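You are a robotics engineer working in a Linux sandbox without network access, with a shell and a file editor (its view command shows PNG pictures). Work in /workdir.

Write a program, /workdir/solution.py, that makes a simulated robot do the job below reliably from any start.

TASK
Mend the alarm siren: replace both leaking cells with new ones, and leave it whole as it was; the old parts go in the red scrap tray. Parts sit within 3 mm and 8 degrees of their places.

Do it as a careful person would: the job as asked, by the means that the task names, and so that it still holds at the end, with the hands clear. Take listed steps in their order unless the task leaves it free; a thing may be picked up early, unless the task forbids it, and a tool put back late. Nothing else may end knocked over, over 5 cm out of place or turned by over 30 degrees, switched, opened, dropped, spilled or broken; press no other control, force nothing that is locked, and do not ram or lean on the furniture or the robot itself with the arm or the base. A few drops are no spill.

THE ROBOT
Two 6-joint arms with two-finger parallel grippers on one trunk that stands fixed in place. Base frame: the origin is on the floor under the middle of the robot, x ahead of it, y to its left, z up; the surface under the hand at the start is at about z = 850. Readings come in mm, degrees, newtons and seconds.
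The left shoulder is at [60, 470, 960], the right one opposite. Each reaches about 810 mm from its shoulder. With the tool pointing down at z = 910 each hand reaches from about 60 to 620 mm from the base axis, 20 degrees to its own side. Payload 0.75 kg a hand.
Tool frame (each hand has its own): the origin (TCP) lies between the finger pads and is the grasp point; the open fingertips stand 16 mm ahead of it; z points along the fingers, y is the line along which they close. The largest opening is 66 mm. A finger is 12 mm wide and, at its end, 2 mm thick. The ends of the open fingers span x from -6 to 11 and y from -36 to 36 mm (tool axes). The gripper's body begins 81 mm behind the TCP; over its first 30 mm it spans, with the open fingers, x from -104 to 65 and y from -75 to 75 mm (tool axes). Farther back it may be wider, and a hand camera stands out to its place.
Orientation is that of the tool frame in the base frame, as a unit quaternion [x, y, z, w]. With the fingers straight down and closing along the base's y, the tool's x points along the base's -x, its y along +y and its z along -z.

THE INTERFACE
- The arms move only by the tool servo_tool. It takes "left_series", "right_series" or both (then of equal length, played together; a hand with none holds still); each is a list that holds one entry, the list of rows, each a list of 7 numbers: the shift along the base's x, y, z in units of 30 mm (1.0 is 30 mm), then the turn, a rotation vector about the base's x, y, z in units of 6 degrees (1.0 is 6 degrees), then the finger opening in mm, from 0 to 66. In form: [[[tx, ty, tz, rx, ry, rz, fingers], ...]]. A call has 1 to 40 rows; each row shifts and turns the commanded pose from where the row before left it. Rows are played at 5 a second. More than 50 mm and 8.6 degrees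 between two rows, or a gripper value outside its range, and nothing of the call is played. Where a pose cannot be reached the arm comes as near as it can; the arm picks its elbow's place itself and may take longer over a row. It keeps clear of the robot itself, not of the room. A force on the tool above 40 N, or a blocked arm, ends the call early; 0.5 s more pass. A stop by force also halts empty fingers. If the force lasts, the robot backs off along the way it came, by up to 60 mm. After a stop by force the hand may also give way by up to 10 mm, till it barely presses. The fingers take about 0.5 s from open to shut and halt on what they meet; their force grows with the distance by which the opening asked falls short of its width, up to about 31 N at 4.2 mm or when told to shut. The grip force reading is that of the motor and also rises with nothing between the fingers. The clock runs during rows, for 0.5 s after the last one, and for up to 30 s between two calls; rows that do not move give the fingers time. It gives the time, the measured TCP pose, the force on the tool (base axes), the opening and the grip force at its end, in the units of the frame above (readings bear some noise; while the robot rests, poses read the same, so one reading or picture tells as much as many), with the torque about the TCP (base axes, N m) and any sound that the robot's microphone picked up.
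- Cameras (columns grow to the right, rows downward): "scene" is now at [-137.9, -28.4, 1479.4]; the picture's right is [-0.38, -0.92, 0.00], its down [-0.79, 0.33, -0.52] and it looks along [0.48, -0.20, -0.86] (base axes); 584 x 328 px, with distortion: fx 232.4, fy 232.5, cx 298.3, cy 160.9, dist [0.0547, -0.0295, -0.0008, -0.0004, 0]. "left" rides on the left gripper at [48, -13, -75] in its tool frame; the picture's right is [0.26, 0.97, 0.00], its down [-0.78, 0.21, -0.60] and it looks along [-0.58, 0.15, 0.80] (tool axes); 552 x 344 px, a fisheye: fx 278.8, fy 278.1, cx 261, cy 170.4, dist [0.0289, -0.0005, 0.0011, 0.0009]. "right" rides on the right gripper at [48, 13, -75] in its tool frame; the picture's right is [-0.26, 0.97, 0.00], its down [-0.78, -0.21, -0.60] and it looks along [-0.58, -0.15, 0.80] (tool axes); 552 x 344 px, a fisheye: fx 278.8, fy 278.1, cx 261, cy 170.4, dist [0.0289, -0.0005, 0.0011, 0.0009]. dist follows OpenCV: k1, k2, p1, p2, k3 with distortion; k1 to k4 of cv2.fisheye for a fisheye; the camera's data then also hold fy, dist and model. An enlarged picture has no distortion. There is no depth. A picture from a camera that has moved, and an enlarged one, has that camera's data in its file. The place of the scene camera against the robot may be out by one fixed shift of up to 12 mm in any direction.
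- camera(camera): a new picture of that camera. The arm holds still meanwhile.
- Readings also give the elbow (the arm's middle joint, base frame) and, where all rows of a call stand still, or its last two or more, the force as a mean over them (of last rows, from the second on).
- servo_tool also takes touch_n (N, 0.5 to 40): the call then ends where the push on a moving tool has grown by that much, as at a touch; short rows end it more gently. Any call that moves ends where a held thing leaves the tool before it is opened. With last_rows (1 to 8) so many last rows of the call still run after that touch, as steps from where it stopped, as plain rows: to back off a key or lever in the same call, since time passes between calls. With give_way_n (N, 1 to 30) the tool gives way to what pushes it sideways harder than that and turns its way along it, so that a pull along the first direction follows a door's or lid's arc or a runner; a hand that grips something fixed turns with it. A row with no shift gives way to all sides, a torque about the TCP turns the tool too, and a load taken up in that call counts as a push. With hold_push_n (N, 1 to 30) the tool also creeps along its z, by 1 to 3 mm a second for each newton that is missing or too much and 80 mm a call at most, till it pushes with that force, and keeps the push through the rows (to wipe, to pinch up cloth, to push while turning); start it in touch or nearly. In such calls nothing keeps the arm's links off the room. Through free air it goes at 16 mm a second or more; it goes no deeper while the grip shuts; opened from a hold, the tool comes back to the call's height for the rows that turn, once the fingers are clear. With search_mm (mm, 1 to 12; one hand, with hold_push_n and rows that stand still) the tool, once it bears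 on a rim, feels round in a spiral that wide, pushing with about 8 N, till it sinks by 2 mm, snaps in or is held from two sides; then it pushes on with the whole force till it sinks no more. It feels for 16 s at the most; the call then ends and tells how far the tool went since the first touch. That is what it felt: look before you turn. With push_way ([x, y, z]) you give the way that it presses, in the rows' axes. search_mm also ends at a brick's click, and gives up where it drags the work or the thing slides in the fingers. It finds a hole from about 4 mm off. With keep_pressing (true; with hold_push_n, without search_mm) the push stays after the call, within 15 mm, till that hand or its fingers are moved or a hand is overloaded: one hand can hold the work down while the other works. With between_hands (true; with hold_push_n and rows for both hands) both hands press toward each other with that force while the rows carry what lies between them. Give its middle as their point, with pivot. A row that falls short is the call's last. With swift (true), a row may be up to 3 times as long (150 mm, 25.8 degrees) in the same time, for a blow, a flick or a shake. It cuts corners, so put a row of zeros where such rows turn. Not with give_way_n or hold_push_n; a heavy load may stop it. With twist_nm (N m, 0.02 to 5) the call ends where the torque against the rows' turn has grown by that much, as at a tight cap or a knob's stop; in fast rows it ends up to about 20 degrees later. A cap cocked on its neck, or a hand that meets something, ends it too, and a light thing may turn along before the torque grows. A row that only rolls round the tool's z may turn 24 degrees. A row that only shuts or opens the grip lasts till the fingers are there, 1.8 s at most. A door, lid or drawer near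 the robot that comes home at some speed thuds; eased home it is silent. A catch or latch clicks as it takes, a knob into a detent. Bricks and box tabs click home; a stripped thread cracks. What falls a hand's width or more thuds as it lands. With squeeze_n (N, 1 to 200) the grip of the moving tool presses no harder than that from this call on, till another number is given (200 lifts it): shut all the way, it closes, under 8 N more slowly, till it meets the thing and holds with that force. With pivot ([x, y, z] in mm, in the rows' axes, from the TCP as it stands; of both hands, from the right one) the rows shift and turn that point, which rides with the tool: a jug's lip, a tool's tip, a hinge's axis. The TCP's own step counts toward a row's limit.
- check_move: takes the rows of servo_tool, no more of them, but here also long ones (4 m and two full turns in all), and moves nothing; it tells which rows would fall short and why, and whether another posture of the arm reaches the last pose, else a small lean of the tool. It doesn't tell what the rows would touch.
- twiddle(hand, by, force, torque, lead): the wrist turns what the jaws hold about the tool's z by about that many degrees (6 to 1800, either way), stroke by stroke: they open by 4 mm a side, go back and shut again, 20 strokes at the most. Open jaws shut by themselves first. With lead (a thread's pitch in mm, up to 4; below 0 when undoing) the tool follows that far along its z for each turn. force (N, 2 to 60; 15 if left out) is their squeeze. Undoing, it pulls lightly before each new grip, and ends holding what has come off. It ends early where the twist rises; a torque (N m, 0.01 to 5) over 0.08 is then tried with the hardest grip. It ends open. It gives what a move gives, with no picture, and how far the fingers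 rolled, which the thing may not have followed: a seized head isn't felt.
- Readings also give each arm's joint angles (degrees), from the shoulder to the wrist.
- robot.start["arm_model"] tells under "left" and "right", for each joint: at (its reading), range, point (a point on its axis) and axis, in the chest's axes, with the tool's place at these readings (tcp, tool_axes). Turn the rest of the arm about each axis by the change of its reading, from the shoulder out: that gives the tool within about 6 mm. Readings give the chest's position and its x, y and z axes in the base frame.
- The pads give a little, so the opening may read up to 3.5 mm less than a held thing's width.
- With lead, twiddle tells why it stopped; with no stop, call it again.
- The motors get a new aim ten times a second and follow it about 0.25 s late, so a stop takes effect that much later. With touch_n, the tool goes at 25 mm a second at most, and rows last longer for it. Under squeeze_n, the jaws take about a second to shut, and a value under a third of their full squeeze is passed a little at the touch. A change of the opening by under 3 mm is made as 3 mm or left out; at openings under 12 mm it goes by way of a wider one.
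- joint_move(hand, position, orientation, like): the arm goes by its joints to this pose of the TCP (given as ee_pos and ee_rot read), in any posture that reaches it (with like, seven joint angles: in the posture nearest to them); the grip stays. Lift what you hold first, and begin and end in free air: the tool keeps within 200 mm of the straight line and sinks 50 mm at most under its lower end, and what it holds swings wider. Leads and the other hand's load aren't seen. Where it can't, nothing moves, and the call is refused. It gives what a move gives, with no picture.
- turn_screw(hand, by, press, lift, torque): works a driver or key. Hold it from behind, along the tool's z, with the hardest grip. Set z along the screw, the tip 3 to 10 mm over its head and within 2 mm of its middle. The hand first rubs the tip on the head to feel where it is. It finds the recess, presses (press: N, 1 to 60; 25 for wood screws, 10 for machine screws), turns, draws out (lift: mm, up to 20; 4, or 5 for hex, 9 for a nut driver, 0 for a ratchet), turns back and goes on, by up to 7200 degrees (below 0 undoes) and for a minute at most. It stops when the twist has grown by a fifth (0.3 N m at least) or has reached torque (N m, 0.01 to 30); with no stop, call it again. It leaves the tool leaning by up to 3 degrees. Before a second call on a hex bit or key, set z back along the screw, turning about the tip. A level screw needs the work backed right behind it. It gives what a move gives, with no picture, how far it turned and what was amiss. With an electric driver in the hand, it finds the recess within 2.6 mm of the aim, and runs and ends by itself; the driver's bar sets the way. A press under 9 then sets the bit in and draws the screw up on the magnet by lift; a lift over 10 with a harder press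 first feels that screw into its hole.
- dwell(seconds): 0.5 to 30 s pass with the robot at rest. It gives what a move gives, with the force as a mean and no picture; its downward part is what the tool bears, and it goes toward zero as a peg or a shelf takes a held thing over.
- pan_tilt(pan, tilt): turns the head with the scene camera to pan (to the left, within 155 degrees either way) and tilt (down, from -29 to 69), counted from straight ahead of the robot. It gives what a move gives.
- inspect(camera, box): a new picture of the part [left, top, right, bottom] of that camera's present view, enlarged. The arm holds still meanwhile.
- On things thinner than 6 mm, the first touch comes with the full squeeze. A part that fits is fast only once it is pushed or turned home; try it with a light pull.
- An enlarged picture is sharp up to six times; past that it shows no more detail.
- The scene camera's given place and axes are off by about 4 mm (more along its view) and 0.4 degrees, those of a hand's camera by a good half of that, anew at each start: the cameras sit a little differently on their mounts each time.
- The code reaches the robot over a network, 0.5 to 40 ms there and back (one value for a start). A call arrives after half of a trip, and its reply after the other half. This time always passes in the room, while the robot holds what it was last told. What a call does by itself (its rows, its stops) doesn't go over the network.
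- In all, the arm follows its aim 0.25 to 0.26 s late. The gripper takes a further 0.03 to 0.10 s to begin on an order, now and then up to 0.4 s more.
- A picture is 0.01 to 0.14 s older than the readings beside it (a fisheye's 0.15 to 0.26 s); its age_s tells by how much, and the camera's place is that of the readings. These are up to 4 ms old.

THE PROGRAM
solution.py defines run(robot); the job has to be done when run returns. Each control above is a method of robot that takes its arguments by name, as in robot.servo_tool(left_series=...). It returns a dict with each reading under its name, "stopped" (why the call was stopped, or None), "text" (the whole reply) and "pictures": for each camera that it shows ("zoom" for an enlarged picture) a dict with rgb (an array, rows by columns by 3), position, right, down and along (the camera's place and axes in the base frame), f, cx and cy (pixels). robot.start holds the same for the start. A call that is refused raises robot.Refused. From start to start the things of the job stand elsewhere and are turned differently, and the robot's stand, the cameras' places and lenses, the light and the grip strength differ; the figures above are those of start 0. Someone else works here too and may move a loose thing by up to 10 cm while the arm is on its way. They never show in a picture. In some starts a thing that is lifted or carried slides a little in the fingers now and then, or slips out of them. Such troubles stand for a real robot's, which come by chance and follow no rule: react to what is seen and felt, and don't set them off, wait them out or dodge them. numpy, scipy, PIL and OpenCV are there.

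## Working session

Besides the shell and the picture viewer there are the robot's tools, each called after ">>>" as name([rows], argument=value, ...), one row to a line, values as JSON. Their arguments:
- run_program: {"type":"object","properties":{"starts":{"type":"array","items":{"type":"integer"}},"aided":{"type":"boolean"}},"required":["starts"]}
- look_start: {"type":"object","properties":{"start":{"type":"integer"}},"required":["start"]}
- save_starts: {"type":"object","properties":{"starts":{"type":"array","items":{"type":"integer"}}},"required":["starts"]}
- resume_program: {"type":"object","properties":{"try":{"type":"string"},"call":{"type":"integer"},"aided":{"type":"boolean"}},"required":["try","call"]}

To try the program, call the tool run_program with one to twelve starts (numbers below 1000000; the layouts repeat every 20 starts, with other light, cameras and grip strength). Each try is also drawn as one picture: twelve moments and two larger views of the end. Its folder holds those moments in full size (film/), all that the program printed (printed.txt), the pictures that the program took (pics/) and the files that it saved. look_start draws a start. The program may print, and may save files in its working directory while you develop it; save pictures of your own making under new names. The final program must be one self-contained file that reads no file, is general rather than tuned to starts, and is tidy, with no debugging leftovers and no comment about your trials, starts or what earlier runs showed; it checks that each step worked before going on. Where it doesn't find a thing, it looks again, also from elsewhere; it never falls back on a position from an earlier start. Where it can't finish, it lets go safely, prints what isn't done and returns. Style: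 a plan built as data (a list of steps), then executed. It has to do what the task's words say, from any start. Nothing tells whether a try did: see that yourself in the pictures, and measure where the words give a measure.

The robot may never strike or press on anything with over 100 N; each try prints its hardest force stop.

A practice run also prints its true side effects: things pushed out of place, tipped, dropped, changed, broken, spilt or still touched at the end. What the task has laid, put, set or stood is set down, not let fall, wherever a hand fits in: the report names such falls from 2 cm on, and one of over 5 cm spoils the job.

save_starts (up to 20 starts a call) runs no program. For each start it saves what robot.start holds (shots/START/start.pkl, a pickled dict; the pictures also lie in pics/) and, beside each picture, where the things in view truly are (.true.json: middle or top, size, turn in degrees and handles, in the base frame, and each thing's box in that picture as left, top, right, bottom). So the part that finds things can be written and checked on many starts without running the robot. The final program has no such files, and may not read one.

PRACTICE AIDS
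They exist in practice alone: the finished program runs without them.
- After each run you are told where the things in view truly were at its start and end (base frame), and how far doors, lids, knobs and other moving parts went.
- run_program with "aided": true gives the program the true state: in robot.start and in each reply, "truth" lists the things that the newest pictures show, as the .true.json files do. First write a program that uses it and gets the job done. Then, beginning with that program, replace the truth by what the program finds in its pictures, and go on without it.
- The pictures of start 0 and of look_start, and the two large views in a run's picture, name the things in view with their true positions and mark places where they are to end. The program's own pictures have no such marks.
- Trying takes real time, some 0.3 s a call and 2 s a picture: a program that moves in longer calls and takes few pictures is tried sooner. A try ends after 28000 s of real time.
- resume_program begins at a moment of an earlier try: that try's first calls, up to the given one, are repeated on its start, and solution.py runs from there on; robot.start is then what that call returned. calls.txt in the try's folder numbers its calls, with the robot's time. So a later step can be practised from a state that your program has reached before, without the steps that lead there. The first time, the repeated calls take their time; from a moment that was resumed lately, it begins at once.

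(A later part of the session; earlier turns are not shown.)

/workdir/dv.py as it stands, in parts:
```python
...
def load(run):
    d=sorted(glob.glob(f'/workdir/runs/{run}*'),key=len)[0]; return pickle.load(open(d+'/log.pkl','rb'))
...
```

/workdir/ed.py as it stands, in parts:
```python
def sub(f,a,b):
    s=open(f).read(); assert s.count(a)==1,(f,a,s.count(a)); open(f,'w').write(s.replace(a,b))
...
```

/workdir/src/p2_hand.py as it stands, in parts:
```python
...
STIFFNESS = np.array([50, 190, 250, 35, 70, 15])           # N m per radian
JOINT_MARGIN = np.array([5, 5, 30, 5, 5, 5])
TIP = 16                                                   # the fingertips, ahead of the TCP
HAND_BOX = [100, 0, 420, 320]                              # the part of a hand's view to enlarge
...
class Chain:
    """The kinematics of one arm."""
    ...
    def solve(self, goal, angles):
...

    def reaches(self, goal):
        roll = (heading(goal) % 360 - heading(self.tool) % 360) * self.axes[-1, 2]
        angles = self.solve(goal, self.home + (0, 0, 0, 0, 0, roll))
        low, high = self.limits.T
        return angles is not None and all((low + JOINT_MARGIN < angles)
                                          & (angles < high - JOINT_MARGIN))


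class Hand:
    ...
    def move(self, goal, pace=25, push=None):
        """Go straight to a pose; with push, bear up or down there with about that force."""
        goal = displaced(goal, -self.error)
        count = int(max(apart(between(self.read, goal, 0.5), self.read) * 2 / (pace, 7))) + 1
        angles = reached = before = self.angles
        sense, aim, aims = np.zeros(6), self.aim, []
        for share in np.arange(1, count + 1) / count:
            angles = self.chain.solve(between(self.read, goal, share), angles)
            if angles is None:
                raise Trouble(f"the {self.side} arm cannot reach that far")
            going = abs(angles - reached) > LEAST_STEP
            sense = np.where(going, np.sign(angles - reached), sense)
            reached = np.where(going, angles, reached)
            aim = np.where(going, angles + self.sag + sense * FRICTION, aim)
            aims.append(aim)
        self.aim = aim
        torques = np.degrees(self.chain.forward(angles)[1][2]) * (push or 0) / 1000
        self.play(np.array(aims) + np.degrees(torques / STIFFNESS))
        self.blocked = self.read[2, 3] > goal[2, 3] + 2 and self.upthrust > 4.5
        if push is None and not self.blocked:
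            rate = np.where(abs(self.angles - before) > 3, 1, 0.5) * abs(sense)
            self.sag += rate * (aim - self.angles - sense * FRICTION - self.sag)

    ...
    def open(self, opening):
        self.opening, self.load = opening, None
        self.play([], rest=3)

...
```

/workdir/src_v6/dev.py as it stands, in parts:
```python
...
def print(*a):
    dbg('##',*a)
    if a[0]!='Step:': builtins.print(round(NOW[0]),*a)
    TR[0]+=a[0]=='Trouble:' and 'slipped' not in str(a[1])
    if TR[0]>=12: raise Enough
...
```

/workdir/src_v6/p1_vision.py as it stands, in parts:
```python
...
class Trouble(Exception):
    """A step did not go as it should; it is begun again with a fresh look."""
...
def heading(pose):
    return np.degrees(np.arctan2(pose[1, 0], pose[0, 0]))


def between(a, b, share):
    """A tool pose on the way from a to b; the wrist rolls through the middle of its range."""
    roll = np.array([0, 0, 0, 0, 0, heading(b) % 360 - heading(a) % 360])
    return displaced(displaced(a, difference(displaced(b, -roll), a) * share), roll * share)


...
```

```bash
cd /workdir && sed -n 1,330p src/p3_job.py
```

```text
# ---------------------------------------------------------------- the bench

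TABLE = 850
TRAY_FLOOR = 4
SLOTS = {"rear": shift(18, 14, 17), "front": shift(18, -14, 17)}    # of the cells, in the siren
CASE, BLOCK = (-65, 65, -29, 29), (-95, -65, -14, 14)               # the siren's footprint
WORKPLACE = (-300, 300, -140, 205, -8, 46)                          # the board and around it


def within(pose, other, bounds, margin=0):
    """Whether a pose's origin lies over a box in another frame."""
    x, y, _ = apply(inverse(other), pose[:3, 3])
    return (bounds[0] - margin < x < bounds[1] + margin
            and bounds[2] - margin < y < bounds[3] + margin)


class Bench:
    """Where the things are, as the cameras show them."""

    def __init__(self, robot):
        self.robot = robot
        self.board = self.box = self.view = None
        self.tray = self.cover = self.siren = None
        self.open, self.old, self.new = False, [], []

    def find_board(self):
        """Turn the head until the blue board is in view, and choose the part to enlarge."""
        for pan in (0, 35, -35, 70, -70):
            self.robot.pan_tilt(pan=pan, tilt=55)
            view = View(self.robot.camera(camera="scene")["pictures"]["scene"])
            ahead = turn(z=pan) @ shift(380, 0, TABLE + 8) @ turn(z=-90)
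            score, board = search(view, BOARD, ahead, (300, 200), 85, cell=5)[0]
            if score > 0.3:
                pixels = view.project(board, corners(WORKPLACE))
                size = view.rgb.shape[1::-1]
                box = np.clip([pixels.min(0), pixels.max(0)], 0, size)
                self.board, self.box = board, [int(value) for value in box.flat]
                return
        raise Trouble("the kit board is not in sight")

    def look(self):
        return View(self.robot.inspect(camera="scene", box=self.box)["pictures"]["zoom"])

    def survey(self):
        """Forget the loose things and take stock with the head camera."""
        self.tray, self.cover, self.open, self.old, self.new = None, None, False, [], []
        self.view = self.look()
        guess = search(self.view, BOARD, self.board, (50, 50), 10, cell=4)[0][1]
        board, agreement = fit(self.view, guess, BOARD.edges, (10, 10, 10, 0.01, 0.01, 3),
                               (18, 12, 8, 5, 3))
        if agreement < 0.4:
            self.board = None
            raise Trouble("the kit board is not clearly seen")
        self.board = board
        self.recognise(copy.deepcopy(self.view))

    def guesses(self, view, shape, height, count):
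        return search(view, shape, self.board @ shift(0, 20, height), (280, 155), count=count)

    def find(self, view, shape, height, count=1):
        """The things of a shape that lie level at about that height, best first."""
        for score, guess in self.guesses(view, shape, height, count):
            if shape is OLD_CELL and self.tray is not None and self.in_tray(guess):
                if score > 0.6:     # the red tray swallows the edges of the red end
                    yield guess
            elif score > 0.4:
                pose, agreement = refine(view, shape, guess, 5, flat=True)
                if agreement > 0.6:
                    yield pose

    def find_tumbled(self, view, shape, height, least):
        """The thing of a shape that a close picture shows best, however it lies, or None."""
        fits = [refine_best(view, shape, tumbled(view, shape, guess))
                for score, guess in self.guesses(view, shape, height, 5) if score > 0.2]
        best = max(fits, key=lambda found: found.agreement, default=None)
        return best.pose if best and best.agreement > least else None

    def recognise(self, view):
        """Add the things in a picture to those already found."""
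        if self.tray is None:
            self.tray = next(self.find(view, TRAY, 0), None)
        if self.cover is None:
            self.recognise_siren(view)
        for shape, cells in ((OLD_CELL, self.old), (NEW_CELL, self.new)):
            seated = [self.siren @ slot for slot in SLOTS.values()
                      if self.open and likeness(view, self.siren @ slot, shape) > 0.35]
            for pose in seated + list(self.find(view, shape, 11, count=5)):
                if len(cells) < 2 and all(apart(pose, other)[0] > 12 for other in cells):
                    cells.append(pose)
                    view.hide(pose, corners(shape.bounds))

    def recognise_siren(self, view):
        parked = next(self.find(view, COVER, COVER.rest), None)
        raised = next(self.find(view, COVER, 0), None)
        if parked is None or raised is None:
            return
        view.hide(parked, corners(COVER.bounds, 3))
        base = next(self.find(view, BASE, 0), None)
        rim = [parked @ shift(x, y) for x in range(-60, 61, 20) for y in (-29, 29)]
        self.open = base is not None and not any(within(p, base, BASE.bounds, 5) for p in rim)
        self.cover = parked if self.open else raised
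        if base is not None:
            self.siren = base

    def recognise_tumbled(self, view, shape):
        """Seek one missing thing in a picture from a hand."""
        if shape is COVER:
            self.cover = self.find_tumbled(view, COVER, 0, 0.8)
        elif shape is TRAY:
            self.tray = next(self.find(view, TRAY, 0), None)
        else:
            cells = self.old if shape is OLD_CELL else self.new
            for cell in cells:
                seen = search(view, shape, levelled(cell), (24, 24), 10)[0][1]
                view.hide(seen, corners(shape.bounds, 2))
            cell = self.find_tumbled(view, shape, 16, 0.55)
            if cell is not None:
                cells.append(cell)

    def in_tray(self, cell):
        return within(cell, self.tray, TRAY.bounds, -5)

    def slot_of(self, cell):
        for name, slot in SLOTS.items():
            if self.open and all(apart(cell, self.siren @ slot) < (6, 12)):
                return name
        return None

    def tight_side(self, cell):
        """The side (1 or -1) on which a cell on the board leaves no room for a finger, or 0."""
        if within(cell, self.siren, CASE):
            return 0
        boxes = [(self.siren, CASE), (self.siren, BLOCK), (self.cover, CASE),
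                 (self.tray, TRAY.bounds)] + [(c, OLD_CELL.bounds) for c in self.old + self.new]
        for box, side in itertools.product(boxes, (1, -1)):
            if within(cell @ shift(y=13 * side), *box, 2) and not within(cell, *box):
                return side
        return 0

    def tray_places(self, cell):
        """Poses for a cell on the tray's floor, away from any cell that lies there."""
        others = [other for other in self.old if self.in_tray(other)]
        spots = [self.tray @ shift(0, y, TRAY_FLOOR + OLD_CELL.rest) for y in (25, -25)]
        spot = max(spots, key=lambda p: sum(apart(p, other)[0] for other in others))
        places = [spot @ turn(z=angle + flip) for angle in (0, 30, -30) for flip in (0, 180)]
        return sorted(places, key=lambda place: apart(place, cell)[1])

    def free_places(self, shape, near, moving, *later_views):
        """Bare places on the board with room for a thing and the fingers, best first.

        They lie close to the pose near and are turned as little from it as may be.
        The thing at the pose moving does not count as being in the way.
        """
        grid = np.stack(np.meshgrid(np.arange(-260, 261, 2), np.arange(-94, 95, 2), [0]), -1)
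        grid, views = grid[:, :, 0], [copy.deepcopy(self.view), *later_views]
        taken = np.zeros(grid.shape[:2], np.uint8)
        things = [(BASE, self.siren, 0), (COVER, self.cover, 0), (TRAY, self.tray, 0)]
        for thing, pose, margin in things + [(OLD_CELL, cell, 7) for cell in self.old + self.new]:
            for view in views:
                view.hide(pose, corners(thing.bounds, 4))
            if pose is not moving:
                local = apply(inverse(pose) @ self.board, grid)[..., :2]
                low, high = corners(thing.bounds, margin)[[0, -1], :2]
                taken |= ((local > low) & (local < high)).all(-1)
        for view in views:
            stain = sample(view.clear * ~view.masks[BLUE], view.project(self.board, grid)) > 0.5
            stain &= (abs(grid[..., :2]) < (250, 84)).all(-1)
            taken |= cv2.morphologyEx(stain.astype(np.uint8), cv2.MORPH_OPEN, np.ones((2, 2)))
        around = np.stack(np.meshgrid(*[np.arange(-84, 85, 2)] * 2, [0]), -1)[:, :, 0]
        inner = (abs(grid[..., :2] - (0, 4)) < (220, 75)).all(-1)
        near, places = inverse(self.board) @ near, []
        for swing in range(-150, 181, 30):
            rotation = turn(z=heading(near) + swing)
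            room = (abs(apply(inverse(rotation), around)[..., :2]) < shape.grip.room).all(-1)
            spots = grid[inner & (cv2.dilate(taken, room.astype(np.uint8)) == 0)]
            while len(spots):
                x, y, _ = spots[np.linalg.norm(spots - near[:3, 3], axis=1).argmin()]
                place = shift(x, y, shape.rest) @ rotation
                places.append((apart(place, near) @ (1, 2), self.board @ place))
                spots = spots[np.hypot(spots[:, 0] - x, spots[:, 1] - y) > 15]
        return [place for _, place in sorted(places, key=lambda item: item[0])]


# ---------------------------------------------------------------- the job

CARRY = 40                              # the underside of a carried thing, above the board
BLOCK_TIPS = (-76, 0, 7)                # where the fingertips hold the siren down
BODY = (-104, 65, -75, 75, -160, -81)   # the gripper's body, in the tool's frame
PULL_STANCES = ((20, 0), (26, 0))       # leaning away from the hand that holds the siren
LEANS = (0, 28)                         # beyond these the gripper's body comes too near the bench
NUDGES = [(0, 0), (1.2, 0), (-1.2, 0), (0, 1.5), (0, -1.5)]     # tried in turn if a part catches

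# Places of the hands, measured along the board as it is found, and above it.
RESTS = {"left": (-320, 200), "right": (130, 240)}              # out of the head camera's way
SCOPES = {"left": 120, "right": 260}                            # short of right hand and leaflet
CLEAR_VIEWS = {"left": (-112, 80), "right": (90, 160)}          # bare board behind the fingertips
LOOKOUTS = {"left": (-160, -90, -230), "right": (0, 90, -70)}   # from where to seek a lost thing

# How a part is put in: how far toward the tab it comes down, to pass the siren's block,
# and the greatest force it gets.
Fitting = namedtuple("Fitting", "berth force")
CELL_FITTING, COVER_FITTING = Fitting(0, 18), Fitting(1.3, 31)


class Job:
    """The steps of the repair, the tests of whether they are done, and the handling they share."""

    def __init__(self, robot):
        self.bench = Bench(robot)
        self.left, self.right = self.hands = Hand(robot, "left"), Hand(robot, "right")
        self.latched, self.fitted, self.setbacks = True, set(), 0
        self.first_place = None

    @property
    def sidestep(self):
        """How far across the board the hands look from; it changes with each setback."""
        return (0, 30, -30)[self.setbacks % 3]

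    # What is done

    def cameras_are_known(self):
        return all(hand.mount is not None for hand in self.hands)

    def cover_is_off(self):
        return self.bench.open or self.siren_is_closed()

    def cells_are_scrapped(self, count):
        return sum(map(self.bench.in_tray, self.bench.old)) >= count

    def cell_is_fitted(self, slot):
        return slot in self.fitted

    def siren_is_closed(self):
        return self.latched and len(self.fitted) == len(SLOTS)

    # The steps

    def calibrate_cameras(self):
        for hand in self.hands:
            if hand.mount is None:
                hand.move(self.aloft(hand, *CLEAR_VIEWS[hand.side], self.sidestep))
                hand.calibrate()

    def take_cover_off(self):
        bench = self.bench
        if self.first_place is None:
            self.first_place = bench.siren
        fast = all(apart(bench.cover, bench.siren) < 3.5)
        self.transfer(COVER, bench.cover, bench.free_places(COVER, bench.siren, bench.cover), fast)

    def scrap_cell(self, _count):
        """Bring a leaking cell to the tray, or to where the other hand can take it on."""
        bench = self.bench
        cell = min((cell for cell in bench.old if not bench.in_tray(cell)),
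                   key=lambda cell: bench.slot_of(cell) is not None)
        if self.made_room(OLD_CELL, cell):
            return
        middle = shift(0, 0, TABLE) @ turn(z=heading(bench.board))
        places = bench.tray_places(cell) + bench.free_places(OLD_CELL, middle, cell)
        self.transfer(OLD_CELL, cell, places, bench.slot_of(cell) is not None)

    def fit_cell(self, slot):
        """Press a new cell into a slot, or lay it where a hand can take it to do so."""
        bench = self.bench
        seat = bench.siren @ SLOTS[slot]
        cell = min((cell for cell in bench.new if bench.slot_of(cell) not in self.fitted),
                   key=lambda cell: apart(cell, seat)[0])
        if self.made_room(NEW_CELL, cell):
            return
        fast = bench.slot_of(cell) is not None
        places = [seat] + bench.free_places(NEW_CELL, seat, cell)
        hand, hold, place = self.choose(NEW_CELL, cell, places, fast)
        self.pick(hand, NEW_CELL, cell, hold, fast)
        if place is seat:
            self.carry(hand, seat, back=18)
            self.align(hand, BASE, bench.siren, span=30)
            self.insert(hand, seat, CELL_FITTING, self.aim_cell)
            self.fitted.add(slot)
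            self.release(hand)
        else:
            self.lay(hand, place)

    def put_cover_on(self):
        """Press the cover on. It hides the siren from the hand, which so takes its aim first."""
        bench = self.bench
        places = [bench.siren] + bench.free_places(COVER, bench.siren, bench.cover)
        hand, hold, place = self.choose(COVER, bench.cover, places, False)
        if place is bench.siren:
            hand.opening = COVER.grip.opening
            self.approach_known(hand, BASE, bench.siren, bench.siren @ hold)
        self.pick(hand, COVER, bench.cover, hold, False)
        if place is bench.siren:
            self.insert(hand, place, COVER_FITTING, self.aim_cover)
            self.latched = True
            self.slide_back(hand)
            self.release(hand)
        else:
            self.lay(hand, place)

    # Handling

    def allows(self, hand, tool):
        """Whether a hand can work at a pose and stay within its scope."""
        body = apply(inverse(self.bench.board) @ tool, corners(BODY))
        return (body[:, 0].max() < SCOPES[hand.side]
                and hand.reaches(tool) and hand.reaches(shift(z=70) @ tool))

    def aloft(self, hand, x, z, y=0):
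        """A pose in the air over the board, nearer to the robot if the arm needs that."""
        for nearer in range(0, 201, 40):
            pose = self.bench.board @ tool_at((x, y - nearer, z), 20, 180 * (hand is self.left))
            if hand.reaches(pose):
                return pose
        raise Trouble(f"the {hand.side} arm cannot reach the board")

    def roles(self):
        """The hand on the side of the siren's block, which holds it, and the one that pulls."""
        return self.hands if heading(self.bench.siren) < 0 else self.hands[::-1]

    def choose(self, shape, pose, places, fast):
        """A hand and its hold on a thing that also serve for the first place possible."""
        hands, stances = self.hands, shape.grip.stances
        if fast:
            hands, stances = self.roles()[1:], PULL_STANCES
        options = [(hand, tool_at(shape.grip.tips, lean, flip), lean)
                   for hand in hands for lean, flip in stances]
        pose = unpitched(pose, shape.grip.tips)
        options = [(hand, hold, lean) for hand, hold, lean in options
```

```bash
cd /workdir && sed -n 330,640p src/p3_job.py; cat src/dev.py; cat mk.sh ed.py
```

```text
        options = [(hand, hold, lean) for hand, hold, lean in options
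                   if self.allows(hand, pose @ hold)]
        for place in places:
            def stretch(option):
                hand, hold, lean = option
                wrists = [apply(end @ hold, (0, 0, -100)) for end in (pose, place)]
                return abs(lean - 20), np.linalg.norm(wrists - hand.chain.shoulder, axis=1).max()
            for hand, hold, _ in sorted(options, key=stretch):
                if self.allows(hand, place @ hold):
                    return hand, hold, place
        raise Trouble(f"no hand can bring the {shape.name} to its place")

    def transfer(self, shape, pose, places, fast=False):
        hand, hold, place = self.choose(shape, pose, places, fast)
        self.pick(hand, shape, pose, hold, fast)
        self.lay(hand, self.first_allowed(hand, places, place))

    def first_allowed(self, hand, places, otherwise):
        """The first place to which a hand can bring its load, the way it holds it now."""
        return next((p for p in places if self.allows(hand, self.placing(hand, p))), otherwise)

    def made_room(self, shape, cell):
        """If a finger has no room beside a cell, take it by its ends and lay it in the open."""
        side = -self.bench.tight_side(cell)
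        if side:
            stances = ((20, 90 * side), (-20, -90 * side))
            shape = shape._replace(grip=Grip((0, 2 * side, -3.5), 64, 49.5, (42, 27), stances))
            self.transfer(shape, cell, self.bench.free_places(shape, cell, cell))
        return bool(side)

    def gauge(self, hand):
        """Look; measure how the hand holds its load, and blank that out of the picture.

        Where the load is poorly seen, the last measure stands unless the load has plainly slid.
        """
        view = hand.look()
        if hand.load:
            last, new = (refine(view, hand.load, hand.held, doubt) for doubt in (0.01, 8))
            if max(last.agreement, new.agreement) < 0.4:
                raise Trouble(f"the {hand.load.name} is not seen in the hand")
            if new.agreement > min(last.agreement + 0.15, 0.85):
                hand.load_pose = inverse(hand.pose) @ new.pose
            view.hide(hand.held, corners(hand.load.bounds, 1))
        return view

    def align(self, hand, shape, known, span=0):
        hand.anchor(sight(self.gauge(hand), shape, known, span), known)

    def hover(self, hand, pose, hold):
        """Go to where the hand's camera shows a thing: over its middle, or as near as it gets."""
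        over_middle = shift(z=76) @ pose @ frame(hold[:3, :3]) @ shift(12, 0, -TIP)
        over_hold = shift(z=60) @ pose @ hold
        vantages = (between(over_middle, over_hold, share) for share in np.arange(0, 1, 0.1))
        hand.rise(self.bench.board[2, 3] + 80)
        hand.move(next(filter(hand.reaches, vantages), over_hold))

    def approach_known(self, hand, shape, known, goal):
        """Come down toward a goal, correcting the hand twice by a thing of known place."""
        self.hover(hand, known, inverse(known) @ goal)
        for span in (45, 0):
            self.align(hand, shape, known, span)
            hand.settle(shift(z=24) @ goal, 1.5)

    def approach_loose(self, hand, shape, pose, hold):
        """Come down toward a loose thing, looking twice; gives its pose."""
        hand.opening = 66
        self.hover(hand, levelled(pose), hold)
        hand.opening = shape.grip.opening
        for span in (30, 0):
            pose = sight(hand.look(), shape, pose, span, least=0.5)
            hand.settle(unpitched(pose, shape.grip.tips) @ shift(z=24) @ hold, 1.5)
        return pose

    def steady(self, hand, shape, known):
        """Grip the siren's block and bear down on it."""
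        hold = self.bench.siren @ tool_at(BLOCK_TIPS, 30, 180)
        hand.opening = 50
        self.approach_known(hand, shape, known, shift(z=10) @ hold)
        hand.settle(hold, 2)
        hand.shut(28, "siren")
        hand.move(hand.pose, push=-8)

    def pick(self, hand, shape, pose, hold, fast):
        """Take a thing up; one that is fast in the siren is pulled while the other hand holds."""
        bench, holder = self.bench, self.roles()[0]
        hand.opening, hand.source = shape.grip.opening, pose
        if fast:
            mark, known = (BASE, bench.siren) if bench.open else (COVER, bench.cover)
            self.steady(holder, mark, known)
            self.approach_known(hand, mark, known, pose @ hold)
        else:
            pose = self.approach_loose(hand, shape, pose, hold)
        level = unpitched(pose, shape.grip.tips)
        hand.settle(level @ shift(z=14) @ hold)
        hand.lower(level @ shift(z=height) @ hold for height in (9, 4, 0))
        hand.shut(shape.grip.width, shape.name)
        load_pose = inverse(hand.pose) @ pose
        if fast:
            self.pull(hand, shape)
        if shape is COVER:
            self.latched = False
        hand.load, hand.load_pose = shape, load_pose
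        self.lift(hand)
        if fast:
            self.withdraw(holder)
        self.gauge(hand)

    def pull(self, hand, shape):
        start = hand.pose
        for force in range(4, 33, 2):
            hand.move(shift(z=1) @ start, push=force)
            if hand.pose[2, 3] - start[2, 3] > 3:
                return
        raise Trouble(f"the {shape.name} does not come loose")

    def placing(self, hand, place):
        """The tool's pose that brings its load to a place, tipped if it hangs too far askew."""
        tool = place @ inverse(hand.load_pose)
        lean = np.degrees(np.arcsin(tool[2, 0]))
        excess = lean - np.clip(lean, *LEANS)
        rise = hand.load.bounds[1] * abs(np.sin(np.radians(excess)))
        return displaced(place, np.r_[0, 0, rise, -excess * tool[:3, 1]]) @ inverse(hand.load_pose)

    def raised(self, hand, tool):
        """A pose of the tool, shifted so that its load is at carrying height."""
        lowest = apply(tool @ hand.load_pose, corners(hand.load.bounds))[:, 2].min()
        return shift(z=self.bench.board[2, 3] + CARRY - lowest) @ tool

    def lift(self, hand):
        hand.rise(self.raised(hand, hand.pose)[2, 3])

    def carry(self, hand, place, back=0):
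        """Bring the load over a place, or short of it on the camera's side for a better view."""
        self.lift(hand)
        goal = self.raised(hand, self.placing(hand, place))
        hand.travel(levelled(goal) @ shift(x=back) @ inverse(levelled(goal)) @ goal)

    def lay(self, hand, place):
        """Bring the load to a place, lower it until it is felt to rest, and let go."""
        bench = self.bench
        self.carry(hand, place)
        if bench.in_tray(place):
            view = hand.look()
            view.hide(hand.held, corners(hand.load.bounds, 4))
            hand.anchor(sight(view, TRAY, bench.tray, span=30), bench.tray)
        goal = self.placing(hand, place)
        hand.settle(shift(z=14) @ goal, 2)
        hand.lower(shift(z=height) @ goal for height in (5, *range(0, -19, -3)))
        self.release(hand)

    def aim_cell(self, hand, seat):
        hand.settle(shift(z=20) @ self.placing(hand, seat))
        self.align(hand, BASE, self.bench.siren)

    def aim_cover(self, hand, seat):
        self.carry(hand, seat)
        self.gauge(hand)
        view = self.bench.look()
        view.hide(hand.held, corners(COVER.bounds, 3))
        if apart(sight(view, BASE, seat, flat=True, least=0.45), seat)[0] > 2.5:
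            raise Trouble("the siren has moved")

    def insert(self, hand, seat, fitting, take_aim):
        """Lower the load onto its seat; if it catches on the way, lift it and try a bit aside."""
        for x, y in NUDGES:
            take_aim(hand, seat)
            goal = self.placing(hand, seat @ shift(x, y))
            if apart(goal @ hand.load_pose, seat)[1] > 2:
                raise Trouble(f"the {hand.load.name} hangs askew in the hand")
            beside = self.placing(hand, seat @ shift(x + fitting.berth, y))
            hand.settle(shift(z=16) @ beside, 0.7)
            hand.lower(shift(z=height) @ beside for height in (12, 8))
            if not hand.blocked:
                hand.heard = ""
                hand.move(goal, pace=3, push=0)
                if hand.pose[2, 3] - goal[2, 3] < 6.5:
                    return self.press_home(hand, goal, fitting)
            hand.rise(goal[2, 3] + 20)
        raise Trouble(f"the {hand.load.name} does not go down onto its seat")

    def press_home(self, hand, goal, fitting):
        """Press harder and harder until the load is heard to snap in."""
        name, hand.load = hand.load.name, None
        for force in range(3, 31, 3):
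            hand.move(goal, push=-force)
            if "snap" in hand.heard or hand.upthrust > fitting.force:
                break
        if "snap" not in hand.heard or any(apart(hand.pose, goal) > 5):
            raise Trouble(f"the {name} did not snap in")

    def slide_back(self, hand):
        """The siren creeps while it is worked on: slide it back by the cover in the hand."""
        if self.first_place is not None and apart(self.bench.siren, self.first_place)[0] < 20:
            hand.relax()
            back = self.first_place @ inverse(levelled(hand.held))
            back[2, 3] = 0
            hand.settle(back @ hand.pose, 1.2)

    def release(self, hand):
        hand.relax()
        hand.open(min(hand.gap + 10, 66))
        hand.rise(self.bench.board[2, 3] + 80)

    def withdraw(self, hand):
        """Set down whatever a hand still holds, and take the hand to its rest."""
        bench = self.bench
        if hand.load and hand.gap > hand.width - 3:
            view = bench.look()
            load = apply(hand.load_pose, corners(hand.load.bounds, 8))
            view.hide(hand.pose, np.vstack([load, corners(BODY)]))
            places = bench.free_places(hand.load, levelled(hand.held), hand.source, view)
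            self.lay(hand, self.first_allowed(hand, places, hand.source))
        hand.load = None
        if hand.opening == 0:
            self.release(hand)
        hand.rise(bench.board[2, 3] + 80)
        rest = self.aloft(hand, *RESTS[hand.side])
        beyond = (hand.pose - rest)[:3, 3] @ bench.board[:3, 0]
        if hand is self.right and beyond > 60:
            hand.move(shift(*-beyond * bench.board[:3, 0]) @ hand.pose)
        if apart(hand.pose, rest)[0] > 25:
            hand.move(rest, pace=35)

    def take_stock(self):
        """Clear the hands away and find all things, with the hands' cameras too if need be."""
        bench = self.bench
        if bench.board is None:
            bench.find_board()
        for hand in self.hands[::-1]:
            self.withdraw(hand)
            if self.setbacks:       # the hand may have been corrected by a thing that had moved
                hand.error /= 2
        bench.survey()
        if not self.cameras_are_known():
            return
        for number, hand in itertools.product(range(3), self.hands[::-1]):
            if self.lacking():
                hand.opening = 66
                hand.move(self.aloft(hand, LOOKOUTS[hand.side][number], 120, self.sidestep))
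                bench.recognise_tumbled(hand.look(), self.lacking())
                self.withdraw(hand)
        if self.lacking():
            raise Trouble(f"cannot find the {self.lacking().name}")
        if bench.open:
            self.latched = False
            self.fitted &= {bench.slot_of(cell) for cell in bench.new}
        elif self.latched:
            bench.siren = bench.cover.copy()

    def give_up(self):
        for hand in self.hands[::-1]:
            try:
                if self.bench.board is not None:
                    self.withdraw(hand)
            except (Trouble, self.bench.robot.Refused) as trouble:
                print("Trouble:", trouble)

    def lacking(self):
        bench = self.bench
        old, new = (2, 2) if bench.open else (2 * bool(self.fitted), 2 - len(self.fitted))
        for shape, missing in ((TRAY, bench.tray is None), (COVER, bench.cover is None),
                               (OLD_CELL, len(bench.old) < old), (NEW_CELL, len(bench.new) < new)):
            if missing:
                return shape
        return None


# ---------------------------------------------------------------- the plan

Step = namedtuple("Step", "name action is_done arguments", defaults=[()])

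PLAN = [
    Step("calibrate the hand cameras", Job.calibrate_cameras, Job.cameras_are_known),
    Step("take the cover off", Job.take_cover_off, Job.cover_is_off),
    Step("scrap the first leaking cell", Job.scrap_cell, Job.cells_are_scrapped, (1,)),
    Step("scrap the second leaking cell", Job.scrap_cell, Job.cells_are_scrapped, (2,)),
    Step("fit the rear new cell", Job.fit_cell, Job.cell_is_fitted, ("rear",)),
    Step("fit the front new cell", Job.fit_cell, Job.cell_is_fitted, ("front",)),
    Step("put the cover on", Job.put_cover_on, Job.siren_is_closed),
]
ROUNDS, PATIENCE = 40, 8        # in all, and setbacks in a row


def run(robot):
    """Look, then work on the first step that is not done, until all are."""
    job, remaining = Job(robot), PLAN
    for _ in range(ROUNDS):
        try:
            job.take_stock()
            remaining = list(itertools.dropwhile(
                lambda step: step.is_done(job, *step.arguments), PLAN))
            if not remaining:
                print("The siren is mended and the leaking cells are in the tray.")
                return
            print("Step:", remaining[0].name)
            remaining[0].action(job, *remaining[0].arguments)
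            job.setbacks = 0
        except (Trouble, robot.Refused) as trouble:
            print("Trouble:", trouble)
            job.setbacks += 1
            if job.setbacks == PATIENCE:
                break
    job.give_up()
    print("Not done:", "; ".join(step.name for step in remaining))


# ======================= dev hooks
import pickle,time,builtins,traceback
np.set_printoptions(precision=2,suppress=True,linewidth=200)
LOG=dict(views=[],moves=[],fits=[],text=[])
NOW=[0]
def pp(p): return None if p is None else np.r_[p[:3,3],Rotation.from_matrix(p[:3,:3]).as_euler('xyz',degrees=True)].round(1).tolist()
def dbg(*a): LOG['text'].append(f"{NOW[0]:6.1f} v{len(LOG['views'])-1:<3} "+' '.join(map(str,a)))
class Enough(Exception): pass
TR=[0]
def print(*a):
    dbg('##',*a)
    if a[0]!='Step:': builtins.print(round(NOW[0]),*a)
    TR[0]+=a[0]=='Trouble:' and 'slipped' not in str(a[1])
    if TR[0]>=12: raise Enough
_vi=View.__init__
def _vinit(s,pic):
    _vi(s,pic); s.n=len(LOG['views']); LOG['views'].append(dict(pic=pic,t=NOW[0]))
View.__init__=_vinit
_look=Hand.look
def _lk(s,*a,**k):
    v=_look(s,*a,**k); LOG['views'][v.n].update(side=s.side,read=s.read,pose=s.pose,cam=v.pose,gap=s.gap,load=s.load and (s.load.name,s.load_pose),mount=s.mount); return v
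Hand.look=_lk
_fit=fit
def fit(view,guess,model,spread,reaches):
    p,q=_fit(view,guess,model,spread,reaches); LOG['fits'].append(dict(n=view.n,guess=guess,pose=p,q=q,edges=model(view.eye(p)).astype(np.float32),cam=view.pose,clear=np.packbits(view.clear>.5),spread=spread,reaches=reaches)); return Fit(p,q)
_rt=refine_best
def refine_best(*a):
    n0=len(LOG['fits']); r=_rt(*a); LOG['fits'][n0:]=[max(LOG['fits'][n0:],key=lambda f:f['q'])]; return r
_sight=sight
def sight(view,shape,expected,*a,**k):
    n0=len(LOG['fits'])
    try: p=_sight(view,shape,expected,*a,**k)
    except Trouble: dbg(' sight FAILED',shape.name,a,round(max(f['q'] for f in LOG['fits'][n0:]),2)); raise
    LOG['fits'][-1].update(shape=shape.name,expected=expected)
    dbg(' sight',shape.name,a,round(max(f['q'] for f in LOG['fits'][n0:]),2),pp(inverse(expected)@p)); return p
_note=Hand.note
def _nt(s,r):
    _note(s,r); s.reply=r; NOW[0]=r['time']
    for row in r['text'].splitlines():
        if 'heard' in row or 'short' in row: dbg('   !',row[:150])
Hand.note=_nt
_mv=Hand.move
def _move(s,goal,*a,**k):
    b=s.angles; sag=s.sag.copy(); aim0=s.aim; p0=s.pose
    try: _mv(s,goal,*a,**k)
    finally:
        LOG['moves'].append(dict(side=s.side,t=s.reply['time'],goal=goal,p0=p0,pose=s.pose,before=b,aim0=aim0,aim=s.aim,angles=s.angles,sag=sag,push=k.get('push'),force=force(s),want=s.chain.solve(displaced(goal,-s.error),s.angles),gap=s.gap))
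        B=JOB[0].bench.board
        dbg('    mv',s.side[0],'tips',apply(inverse(B)@goal,(0,0,TIP)).round(1),'miss',(difference(s.pose,goal).reshape(2,3)@B[:3,:3]).ravel().round(1),'push',k.get('push'),'F',force(s).round(1),'gap',s.gap)
Hand.move=_move
def force(h): return np.array(h.reply.get(h.side+'_mean force') or h.reply[h.side+'_wrist_force'])
JOB=[None]
def _after(cls,name,f):
    g=getattr(cls,name)
    def w(s,*a,**k):
        try: return g(s,*a,**k)
        finally: f(s,*a,**k)
    setattr(cls,name,w)
_after(Job,'__init__',lambda s,r:JOB.__setitem__(0,s))
_after(Hand,'anchor',lambda s,*a:dbg('  error',s.side,s.error))
_after(Hand,'shut',lambda s,*a:dbg('  shut',s.side,s.gap,s.reply[s.side+'_grip_force']))
_after(Hand,'calibrate',lambda s:dbg('  mount',s.side,pp(s.mount),[round(float(f['q']),2) for f in LOG['fits'][-2:]]))
_g=Job.gauge
def _gauge(s,h):
    p=h.load_pose
    try: return _g(s,h)
    finally:
        if h.load: dbg(' gauge',h.load.name,[round(float(f['q']),2) for f in LOG['fits'][-2:]],pp(inverse(p)@h.load_pose))
Job.gauge=_gauge
def _st(b,v):
    r=lambda p:None if p is None else [round(x) for x in (*(inverse(b.board)@p)[:2,3],heading(inverse(b.board)@p))]
    dbg(' bench',pp(b.board)[:3],'open',b.open,'siren',r(b.siren),'cover',r(b.cover),'tray',r(b.tray),'old',[r(c) for c in b.old],'new',[r(c) for c in b.new])
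_after(Bench,'recognise',_st)
_after(Bench,'recognise_tumbled',lambda b,v,sh:(dbg(' tumbled',sh.name,pp(inverse(b.board)@(b.cover if sh is COVER else ([np.eye(4)]+(b.old if sh is OLD_CELL else b.new))[-1])) if b.cover is not None else None),_st(b,v)))
_run=run
def run(robot):
    try: _run(robot)
    except Enough: pass
    finally:
        pickle.dump(LOG,open('log.pkl','wb')); open('dbg.txt','w').write('\n'.join(LOG['text'])+'\n')
#!/bin/sh
cd /workdir
if [ "$1" = final ]; then cat src/p1_vision.py src/p2_hand.py src/p3_job.py > solution.py; else cat src/p1_vision.py src/p2_hand.py src/p3_job.py src/dev.py > solution.py; fi
python -c "import ast;ast.parse(open('solution.py').read())" && wc -l solution.py; python -m pyflakes solution.py 2>/dev/null | head
def sub(f,a,b):
    s=open(f).read(); assert s.count(a)==1,(f,a,s.count(a)); open(f,'w').write(s.replace(a,b))
V='/workdir/src/p1_vision.py'; H='/workdir/src/p2_hand.py'; J='/workdir/src/p3_job.py'; D='/workdir/src/dev.py'
```

```bash
cd /workdir && ls runs | tail -20; cat runs/027_start6027/dbg.txt | head -50; cat runs/027_start6027/printed.txt; sed -n 95,140p runs/025_start6027/calls.txt | cut -c1-200; cat w14.py
```

```text
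024_start233
024_start244
024_start252
024_start256
024_start269
024_start301
025_start5021
025_start5109
025_start5233
025_start5344
025_start5468
025_start5577
025_start5600
025_start5718
025_start5803
025_start5914
025_start6027
025_start6135
026_start6027
027_start6027
 145.1 v1    bench [318.4, -27.0, 863.0] open True siren [-8, -7, -1] cover [-7, 71, -1] tray [-192, 11, -180] old [[10, -21, -1], [-63, -47, 0]] new [[126, 24, -2], [127, -32, -1]]
 145.1 v1   ## Step: calibrate the hand cameras
 149.7 v1       mv l tips [-112.    0.   80.] miss [-3.  -1.3  0.3  1.1  0.2 -0.3] push None F [-2.4  3.4 -0.5] gap 65.9
 152.4 v3     mount left [49.3, -14.8, -79.5, -36.7, 0.0, 75.1] [1.0, 1.0]
 154.3 v3       mv r tips [ 90.   0. 160.] miss [-0.6 -2.1  1.3  0.4 -0.   0.4] push None F [ 0.7 -0.1  1.8] gap 66.1
 156.8 v5     mount right [47.8, 16.7, -81.0, -36.6, -0.1, 104.8] [1.0, 1.0]
 158.4 v5       mv r tips [130.   0. 240.] miss [-0.9  2.7  4.6  0.2  0.3 -0.4] push None F [ 0.1  0.8 -1.9] gap 40.0
 160.8 v5       mv l tips [-320.   -0.  200.] miss [ 0.8  5.3  8.8  0.6 -1.4 -0.3] push None F [ 0.3 -0.4 -1.5] gap 40.0
 160.8 v6    bench [318.3, -27.0, 863.1] open True siren [-8, -7, -1] cover [-7, 71, -1] tray [-195, 11, 0] old [[10, -22, -1], [-63, -46, -1]] new [[127, 24, -2], [127, -32, -1]]
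 160.8 v6   ## Step: scrap the first leaking cell
 160.8 v6       mv r tips [-63.  -34.9  91.1] miss [197.6  43.2 153.4   0.4   0.   90.2] push None F [ 0.1  0.8 -1.9] gap 40.0
 160.8 v6   ## Trouble: the right arm cannot reach that far
 160.8 v7    bench [318.3, -27.0, 863.0] open True siren [-8, -7, -1] cover [-7, 71, -1] tray [-195, 11, 0] old [[10, -22, -1], [-63, -46, 0]] new [[126, 24, -2], [127, -32, -1]]
 160.8 v7   ## Step: scrap the first leaking cell
 160.8 v7       mv r tips [-63.  -35.   91.1] miss [197.6  43.2 153.4   0.4   0.   90. ] push None F [ 0.1  0.8 -1.9] gap 40.0
 160.8 v7   ## Trouble: the right arm cannot reach that far
 160.8 v8    bench [318.3, -27.0, 863.0] open True siren [-8, -7, -1] cover [-7, 72, -1] tray [-195, 11, 0] old [[10, -22, -1], [-63, -46, 0]] new [[126, 24, -2], [127, -32, -1]]
 160.8 v8   ## Step: scrap the first leaking cell
 160.8 v8       mv r tips [-63.  -35.1  91.1] miss [197.6  43.3 153.5   0.4   0.   89.9] push None F [ 0.1  0.8 -1.9] gap 40.0
 160.8 v8   ## Trouble: the right arm cannot reach that far
 160.8 v9    bench [318.3, -27.1, 863.0] open True siren [-8, -7, -1] cover [-7, 71, -1] tray [-195, 11, 0] old [[10, -21, -1], [-63, -46, 0]] new [[126, 24, -2], [127, -32, -1]]
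 160.8 v9   ## Step: scrap the first leaking cell
 160.8 v9       mv r tips [-63.  -35.   91.1] miss [197.6  43.2 153.4   0.4   0.   89.9] push None F [ 0.1  0.8 -1.9] gap 40.0
 160.8 v9   ## Trouble: the right arm cannot reach that far
 160.8 v10   bench [318.3, -27.0, 863.0] open True siren [-8, -7, -1] cover [-7, 71, -1] tray [-195, 11, 0] old [[10, -22, -1], [-63, -46, -1]] new [[126, 24, -2], [127, -32, -1]]
 160.8 v10  ## Step: scrap the first leaking cell
 160.8 v10      mv r tips [-63.  -35.   91.1] miss [197.6  43.2 153.4   0.4   0.   90.1] push None F [ 0.1  0.8 -1.9] gap 40.0
 160.8 v10  ## Trouble: the right arm cannot reach that far
 160.8 v11   bench [318.3, -27.0, 863.0] open True siren [-8, -7, -1] cover [-7, 71, -1] tray [-195, 11, 0] old [[10, -21, -1], [-63, -46, 0]] new [[126, 24, -2], [127, -32, -1]]
 160.8 v11  ## Step: scrap the first leaking cell
 160.8 v11      mv r tips [-63.  -35.   91.1] miss [197.6  43.2 153.4   0.4   0.   89.9] push None F [ 0.1  0.8 -1.9] gap 40.0
 160.8 v11  ## Trouble: the right arm cannot reach that far
 160.8 v12   bench [318.3, -27.0, 863.1] open True siren [-8, -7, -1] cover [-7, 71, -1] tray [-192, 11, -180] old [[10, -21, -1], [-63, -46, 0]] new [[126, 24, -1], [127, -32, -2]]
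 160.8 v12  ## Step: scrap the first leaking cell
 160.8 v12      mv r tips [-63.  -35.   91.1] miss [197.6  43.3 153.4   0.4   0.   90. ] push None F [ 0.1  0.8 -1.9] gap 40.0
 160.8 v12  ## Trouble: the right arm cannot reach that far
 160.8 v13   bench [318.3, -27.1, 863.0] open True siren [-8, -7, -1] cover [-7, 71, -1] tray [-195, 11, 0] old [[10, -22, -1], [-63, -46, -1]] new [[127, -32, -1], [126, 24, -2]]
 160.8 v13  ## Step: scrap the first leaking cell
 160.8 v13      mv r tips [-63.  -34.9  91.1] miss [197.6  43.1 153.4   0.4   0.   90.1] push None F [ 0.1  0.8 -1.9] gap 40.0
 160.8 v13  ## Trouble: the right arm cannot reach that far
 160.8 v13  ## Not done: scrap the first leaking cell; scrap the second leaking cell; fit the rear new cell; fit the front new cell; put the cover on
161 Trouble: the right arm cannot reach that far
161 Trouble: the right arm cannot reach that far
161 Trouble: the right arm cannot reach that far
161 Trouble: the right arm cannot reach that far
161 Trouble: the right arm cannot reach that far
161 Trouble: the right arm cannot reach that far
161 Trouble: the right arm cannot reach that far
161 Trouble: the right arm cannot reach that far
161 Not done: scrap the first leaking cell; scrap the second leaking cell; fit the rear new cell; fit the front new cell; put the cover on
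95 120.2 s servo_tool
96 121.5 s servo_tool
97 122.6 s servo_tool
98 123.8 s servo_tool
99 124.9 s servo_tool
100 126.0 s servo_tool
101 127.5 s servo_tool
102 129.6 s servo_tool
103 132.2 s servo_tool
104 132.2 s inspect
105 136.5 s servo_tool
106 136.5 s inspect
107 138.1 s servo_tool
108 139.3 s servo_tool
109 140.4 s servo_tool
110 140.4 s inspect
111 142.2 s servo_tool
112 145.1 s servo_tool
113 145.1 s inspect
114 154.3 s servo_tool
115 155.0 s servo_tool
116 155.0 s inspect
117 157.7 s servo_tool
118 158.4 s servo_tool
119 159.1 s servo_tool
120 159.9 s servo_tool
121 168.4 s servo_tool
122 169.1 s servo_tool
123 172.1 s servo_tool
124 175.2 s servo_tool
125 178.8 s servo_tool
126 183.6 s servo_tool
127 185.6 s servo_tool
128 186.3 s servo_tool
129 186.3 s inspect
130 187.9 s servo_tool
131 193.2 s servo_tool
132 193.2 s inspect
133 202.4 s servo_tool
134 203.2 s servo_tool
135 203.2 s inspect
136 204.8 s servo_tool
137 205.9 s servo_tool
138 205.9 s inspect
139 207.7 s servo_tool
140 210.0 s servo_tool
import pickle,glob,json
src=''.join(open(f'/workdir/src/{n}.py').read() for n in ('p1_vision','p2_hand','p3_job')); exec(src)
np.set_printoptions(precision=0,suppress=True,linewidth=200)
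st=pickle.load(open(sorted(glob.glob('shots/*/start.pkl'))[0],'rb'))
for side in ('left','right'):
    c=Chain(st,side); print(side,'home',c.home,'limits',c.limits.tolist(),'tool heading',heading(c.tool))
    cell=shift(281,25,865)@turn(z=-91)
    for lean,flip in ((20,-90),(-20,90)):
        g=cell@tool_at((0,-2,-3.5),lean,flip); roll=(heading(g)%360-heading(c.tool)%360)*c.axes[-1,2]
        print('  ',lean,flip,'heading',round(heading(g)%360),c.reaches(g),c.solve(g,c.home+(0,0,0,0,0,roll)))
for n in (155,162,166):
    d=json.load(open(f'runs/025_start6027/pics/{n}_zoom.json')); print(n,d['position'],d['along'])
```

```bash
cd /workdir && cat > w15.py <<'E'
import pickle,glob,json
src=''.join(open(f'/workdir/src/{n}.py').read() for n in ('p1_vision','p2_hand','p3_job')); exec(src)
np.set_printoptions(precision=0,suppress=True,linewidth=200)
st=pickle.load(open(sorted(glob.glob('shots/*/start.pkl'))[0],'rb'))
L=pickle.load(open('runs/027_start6027/log.pkl','rb'))
m=L['moves'][4]; print(m['side'],m['angles'],heading(m['p0']),heading(m['goal']))
c=Chain(st,'right'); a=m['angles']
for sh in np.linspace(0,1,21):
    p=between(m['p0'],m['goal'],sh); b=c.solve(p,a); print(round(sh,2),p[:3,3],round(heading(p)%360),round(np.degrees(np.arcsin(p[2,0]))),b)
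    if b is not None: a=b
E
python w15.py; python w14.py 2>&1 | head -8
```

```text
right [ 43.  -1.  81.  14.  85. 134.] 89.05557509081228 -1.1811769896426534
0.0 [ 320. -162. 1123.] 89 20 [ 43.  -1.  81.  14.  85. 134.]
0.05 [ 318. -152. 1115.] 103 20 [ 43.   3.  79.  17.  88. 121.]
0.1 [ 316. -142. 1107.] 116 20 [ 43.   6.  75.  19.  92. 109.]
0.15 [ 314. -132. 1100.] 130 20 [44. 11. 71. 20. 96. 97.]
0.2 [ 311. -122. 1092.] 143 20 [ 45.  15.  66.  20. 101.  85.]
0.25 [ 309. -112. 1084.] 156 20 [ 47.  20.  60.  20. 106.  74.]
0.3 [ 307. -102. 1077.] 170 20 [ 48.  25.  54.  18. 111.  63.]
0.35 [ 305.  -92. 1069.] 183 20 [ 50.  30.  47.  16. 116.  53.]
0.4 [ 303.  -82. 1061.] 197 20 [ 53.  35.  40.  14. 121.  41.]
0.45 [ 301.  -72. 1054.] 210 20 [ 55.  41.  31.  10. 126.  29.]
0.5 [ 299.  -63. 1046.] 224 20 [ 58.  48.  19.   6. 132.  17.]
0.55 [ 297.  -53. 1038.] 237 20 None
0.6 [ 295.  -43. 1031.] 251 20 None
0.65 [ 293.  -33. 1023.] 264 20 None
0.7 [ 291.  -23. 1015.] 278 20 None
0.75 [ 289.  -13. 1008.] 291 20 None
0.8 [ 287.   -3. 1000.] 305 20 [ 70.  64.  -4. -21. 130. -67.]
0.85 [285.   7. 992.] 318 20 [ 72.  69. -13. -24. 129. -81.]
0.9 [283.  17. 985.] 332 20 [ 73.  73. -20. -25. 128. -95.]
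0.95 [281.  27. 977.] 345 20 [  73.   76.  -26.  -25.  126. -108.]
1.0 [279.  36. 969.] 359 20 [  74.   79.  -31.  -23.  124. -120.]
left home [60. 16. 68.  0. 98. 60.] limits [[-175.0, 175.0], [-104.0, 70.0], [2.0, 178.0], [-175.0, 175.0], [-105.0, 126.0], [-175.0, 175.0]] tool heading 179.79388797186238
   20 -90 heading 359 False [ 72.  29.  87. -22.  59. 261.]
   -20 90 heading 179 True [ 72.  29.  87. -22.  59.  81.]
right home [ 39.   1.  80.  -0. 101.  39.] limits [[-175.0, 175.0], [-104.0, 70.0], [2.0, 178.0], [-175.0, 175.0], [-105.0, 126.0], [-175.0, 175.0]] tool heading -179.91152794260216
   20 -90 heading 359 True [ 74.  38.  70. -21.  68. -98.]
   -20 90 heading 179 True [ 74.  38.  70. -21.  68.  82.]
155 [13.6, 49.1, 939.4] [0.4077, 0.887, -0.217]
162 [304.0, 21.8, 1044.9] [-0.3171, 0.1061, -0.9424]
```

```bash
cd /workdir && python - <<'E'
from ed import *
sub(H,'''JOINT_MARGIN = np.array([5, 5, 30, 5, 5, 5])
''','''JOINT_MARGIN = np.array([5, 5, 30, 5, 5, 5])               # kept free when a pose is chosen
SWIVEL = 125                                               # the hand's turn, either way
''')
sub(H,'''    def reaches(self, goal):
        roll = (heading(goal) % 360 - heading(self.tool) % 360) * self.axes[-1, 2]
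        angles = self.solve(goal, self.home + (0, 0, 0, 0, 0, roll))
        low, high = self.limits.T
        return angles is not None and all((low + JOINT_MARGIN < angles)
                                          & (angles < high - JOINT_MARGIN))
''','''    def admits(self, angles, margin):
        low, high = self.limits.T
        return angles is not None and all((low + margin < angles) & (angles < high - margin))

    def reaches(self, goal):
        roll = heading(goal) % 360 - heading(self.tool) % 360
        start = self.home + (0, 0, 0, 0, 0, roll * self.axes[-1, 2])
        return abs(roll) < SWIVEL and self.admits(self.solve(goal, start), JOINT_MARGIN)
''')
sub(H,'''            if angles is None:
                raise Trouble(f"the {self.side} arm cannot reach that far")
''','''            if not self.chain.admits(angles, -8):
                raise Trouble(f"the {self.side} arm cannot reach that far")
''')
E
cat > w16.py <<'E'
# limit excess and IK jumps along all logged moves
import pickle,glob,json,sys
src=''.join(open(f'/workdir/src/{n}.py').read() for n in ('p1_vision','p2_hand','p3_job')); exec(src)
np.set_printoptions(precision=0,suppress=True,linewidth=200)
st=pickle.load(open(sorted(glob.glob('shots/*/start.pkl'))[0],'rb'))
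lim=Chain(st,'left').limits
for f in sorted(glob.glob('runs/02[1-4]*/log.pkl')):
    L=pickle.load(open(f,'rb'))
    W=np.array([m['want'] for m in L['moves'] if m['want'] is not None]); h=np.array([heading(m['goal'])%360 for m in L['moves']])
    print(f[5:20],np.minimum(W-lim[:,0],lim[:,1]-W).min(0),h.min().round(),h.max().round())
E
python w16.py; ls shots | head -30; cat w11.py
```

```text
021_start221/lo [115.  22.  41. 140.  35.  25.] 88.0 271.0
021_start233/lo [110.  19.  35. 134.  37.  22.] 89.0 275.0
021_start234/lo [110.  22.  42. 130.  37.  23.] 89.0 270.0
021_start237/lo [111.  21.  41. 129.  35.  24.] 89.0 282.0
021_start241/lo [113.  18.  31. 139.  37.  27.] 88.0 271.0
021_start261/lo [113.  18.  30. 140.  37.  26.] 89.0 272.0
022_start206/lo [100.  36.  68. 142.  40.  13.] 78.0 350.0
023_start243/lo [113.  20.  39. 140.  25.  21.] 88.0 271.0
023_start244/lo [117.  19.  35. 146.  20.  27.] 89.0 270.0
023_start248/lo [112.  20.  39. 143.  27.  21.] 89.0 270.0
023_start249/lo [119.  19.  33. 147.  27.  35.] 89.0 271.0
023_start250/lo [110.  18.  32. 140.  12.  24.] 88.0 270.0
023_start253/lo [110.  15.  27. 135.  37.  19.] 88.0 271.0
023_start254/lo [110.  16.  30. 131.  38.  20.] 87.0 271.0
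023_start257/lo [111.  15.  28. 127.  36.  24.] 88.0 271.0
023_start258/lo [115.  19.  37. 145.  21.  25.] 89.0 271.0
023_start281/lo [114.  20.  37. 140.  36.  27.] 87.0 271.0
024_start233/lo [110.  14.  25. 134.  35.  20.] 88.0 271.0
024_start244/lo [117.  19.  36. 146.  21.  26.] 88.0 270.0
024_start252/lo [114.  19.  36. 142.  23.  23.] 88.0 270.0
024_start256/lo [110.  21.  39. 132.  17.  24.] 89.0 272.0
024_start269/lo [119.  18.  31. 150.  26.  33.] 89.0 271.0
024_start301/lo [115.  18.  33. 139.  38.  25.] 88.0 271.0
0
1
10
11
12
13
14
15
16
17
18
19
2
3
4
5
6
7
8
9
import pickle,glob,sys,time
src=''.join(open(f'/workdir/src/{n}.py').read() for n in ('p1_vision','p2_hand','p3_job')); exec(src)
np.set_printoptions(precision=0,suppress=True)
for run in sys.argv[1:]:
    L=pickle.load(open(glob.glob(f'runs/{run}')[0]+'/log.pkl','rb'))
    k=[i for i,l in enumerate(L['views']) if i>1 and 'side' not in l][0]
    class R:
        start=pickle.load(open(sorted(glob.glob('shots/*/start.pkl'))[0],'rb'))
        def inspect(s,**a): return {'pictures':{'zoom':L['views'][k]['pic']}}
    j=Job(R()); b=j.bench; b.board=[f for f in L['fits'] if f['n']==k][0]['pose']; b.survey(); b.siren=b.cover.copy()
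    t0=time.time(); P=b.free_places(COVER,b.siren,b.cover); print(run,b.board[:3,3],len(P),round(time.time()-t0,2))
    o=[]
    for ex,ey in ((0,0),(15,0),(-15,0),(-15,-15),(-15,15),(15,15),(15,-15),(-25,0),(-25,-20)):
        for h in j.hands: h.error=np.array([ex,ey,0,0,0,0.])
        t0=time.time()
        try:
            hand,hold,p=j.choose(COVER,b.cover,P,True); q=inverse(b.board)@p
            o.append(f"{ex},{ey}:{q[:2,3]}/{round(heading(q))}L{round(np.degrees(np.arcsin(hold[2,0])))}"+('' if j.left.reaches(b.siren@tool_at(BLOCK_TIPS,30,180)) else ' NOHOLD'))
        except Trouble as t: o.append(f"{ex},{ey}:NONE(pick {j.allows(j.right,b.cover@tool_at(COVER.grip.tips,20))})")
    print('   ',' '.join(o),round(time.time()-t0,2))
```

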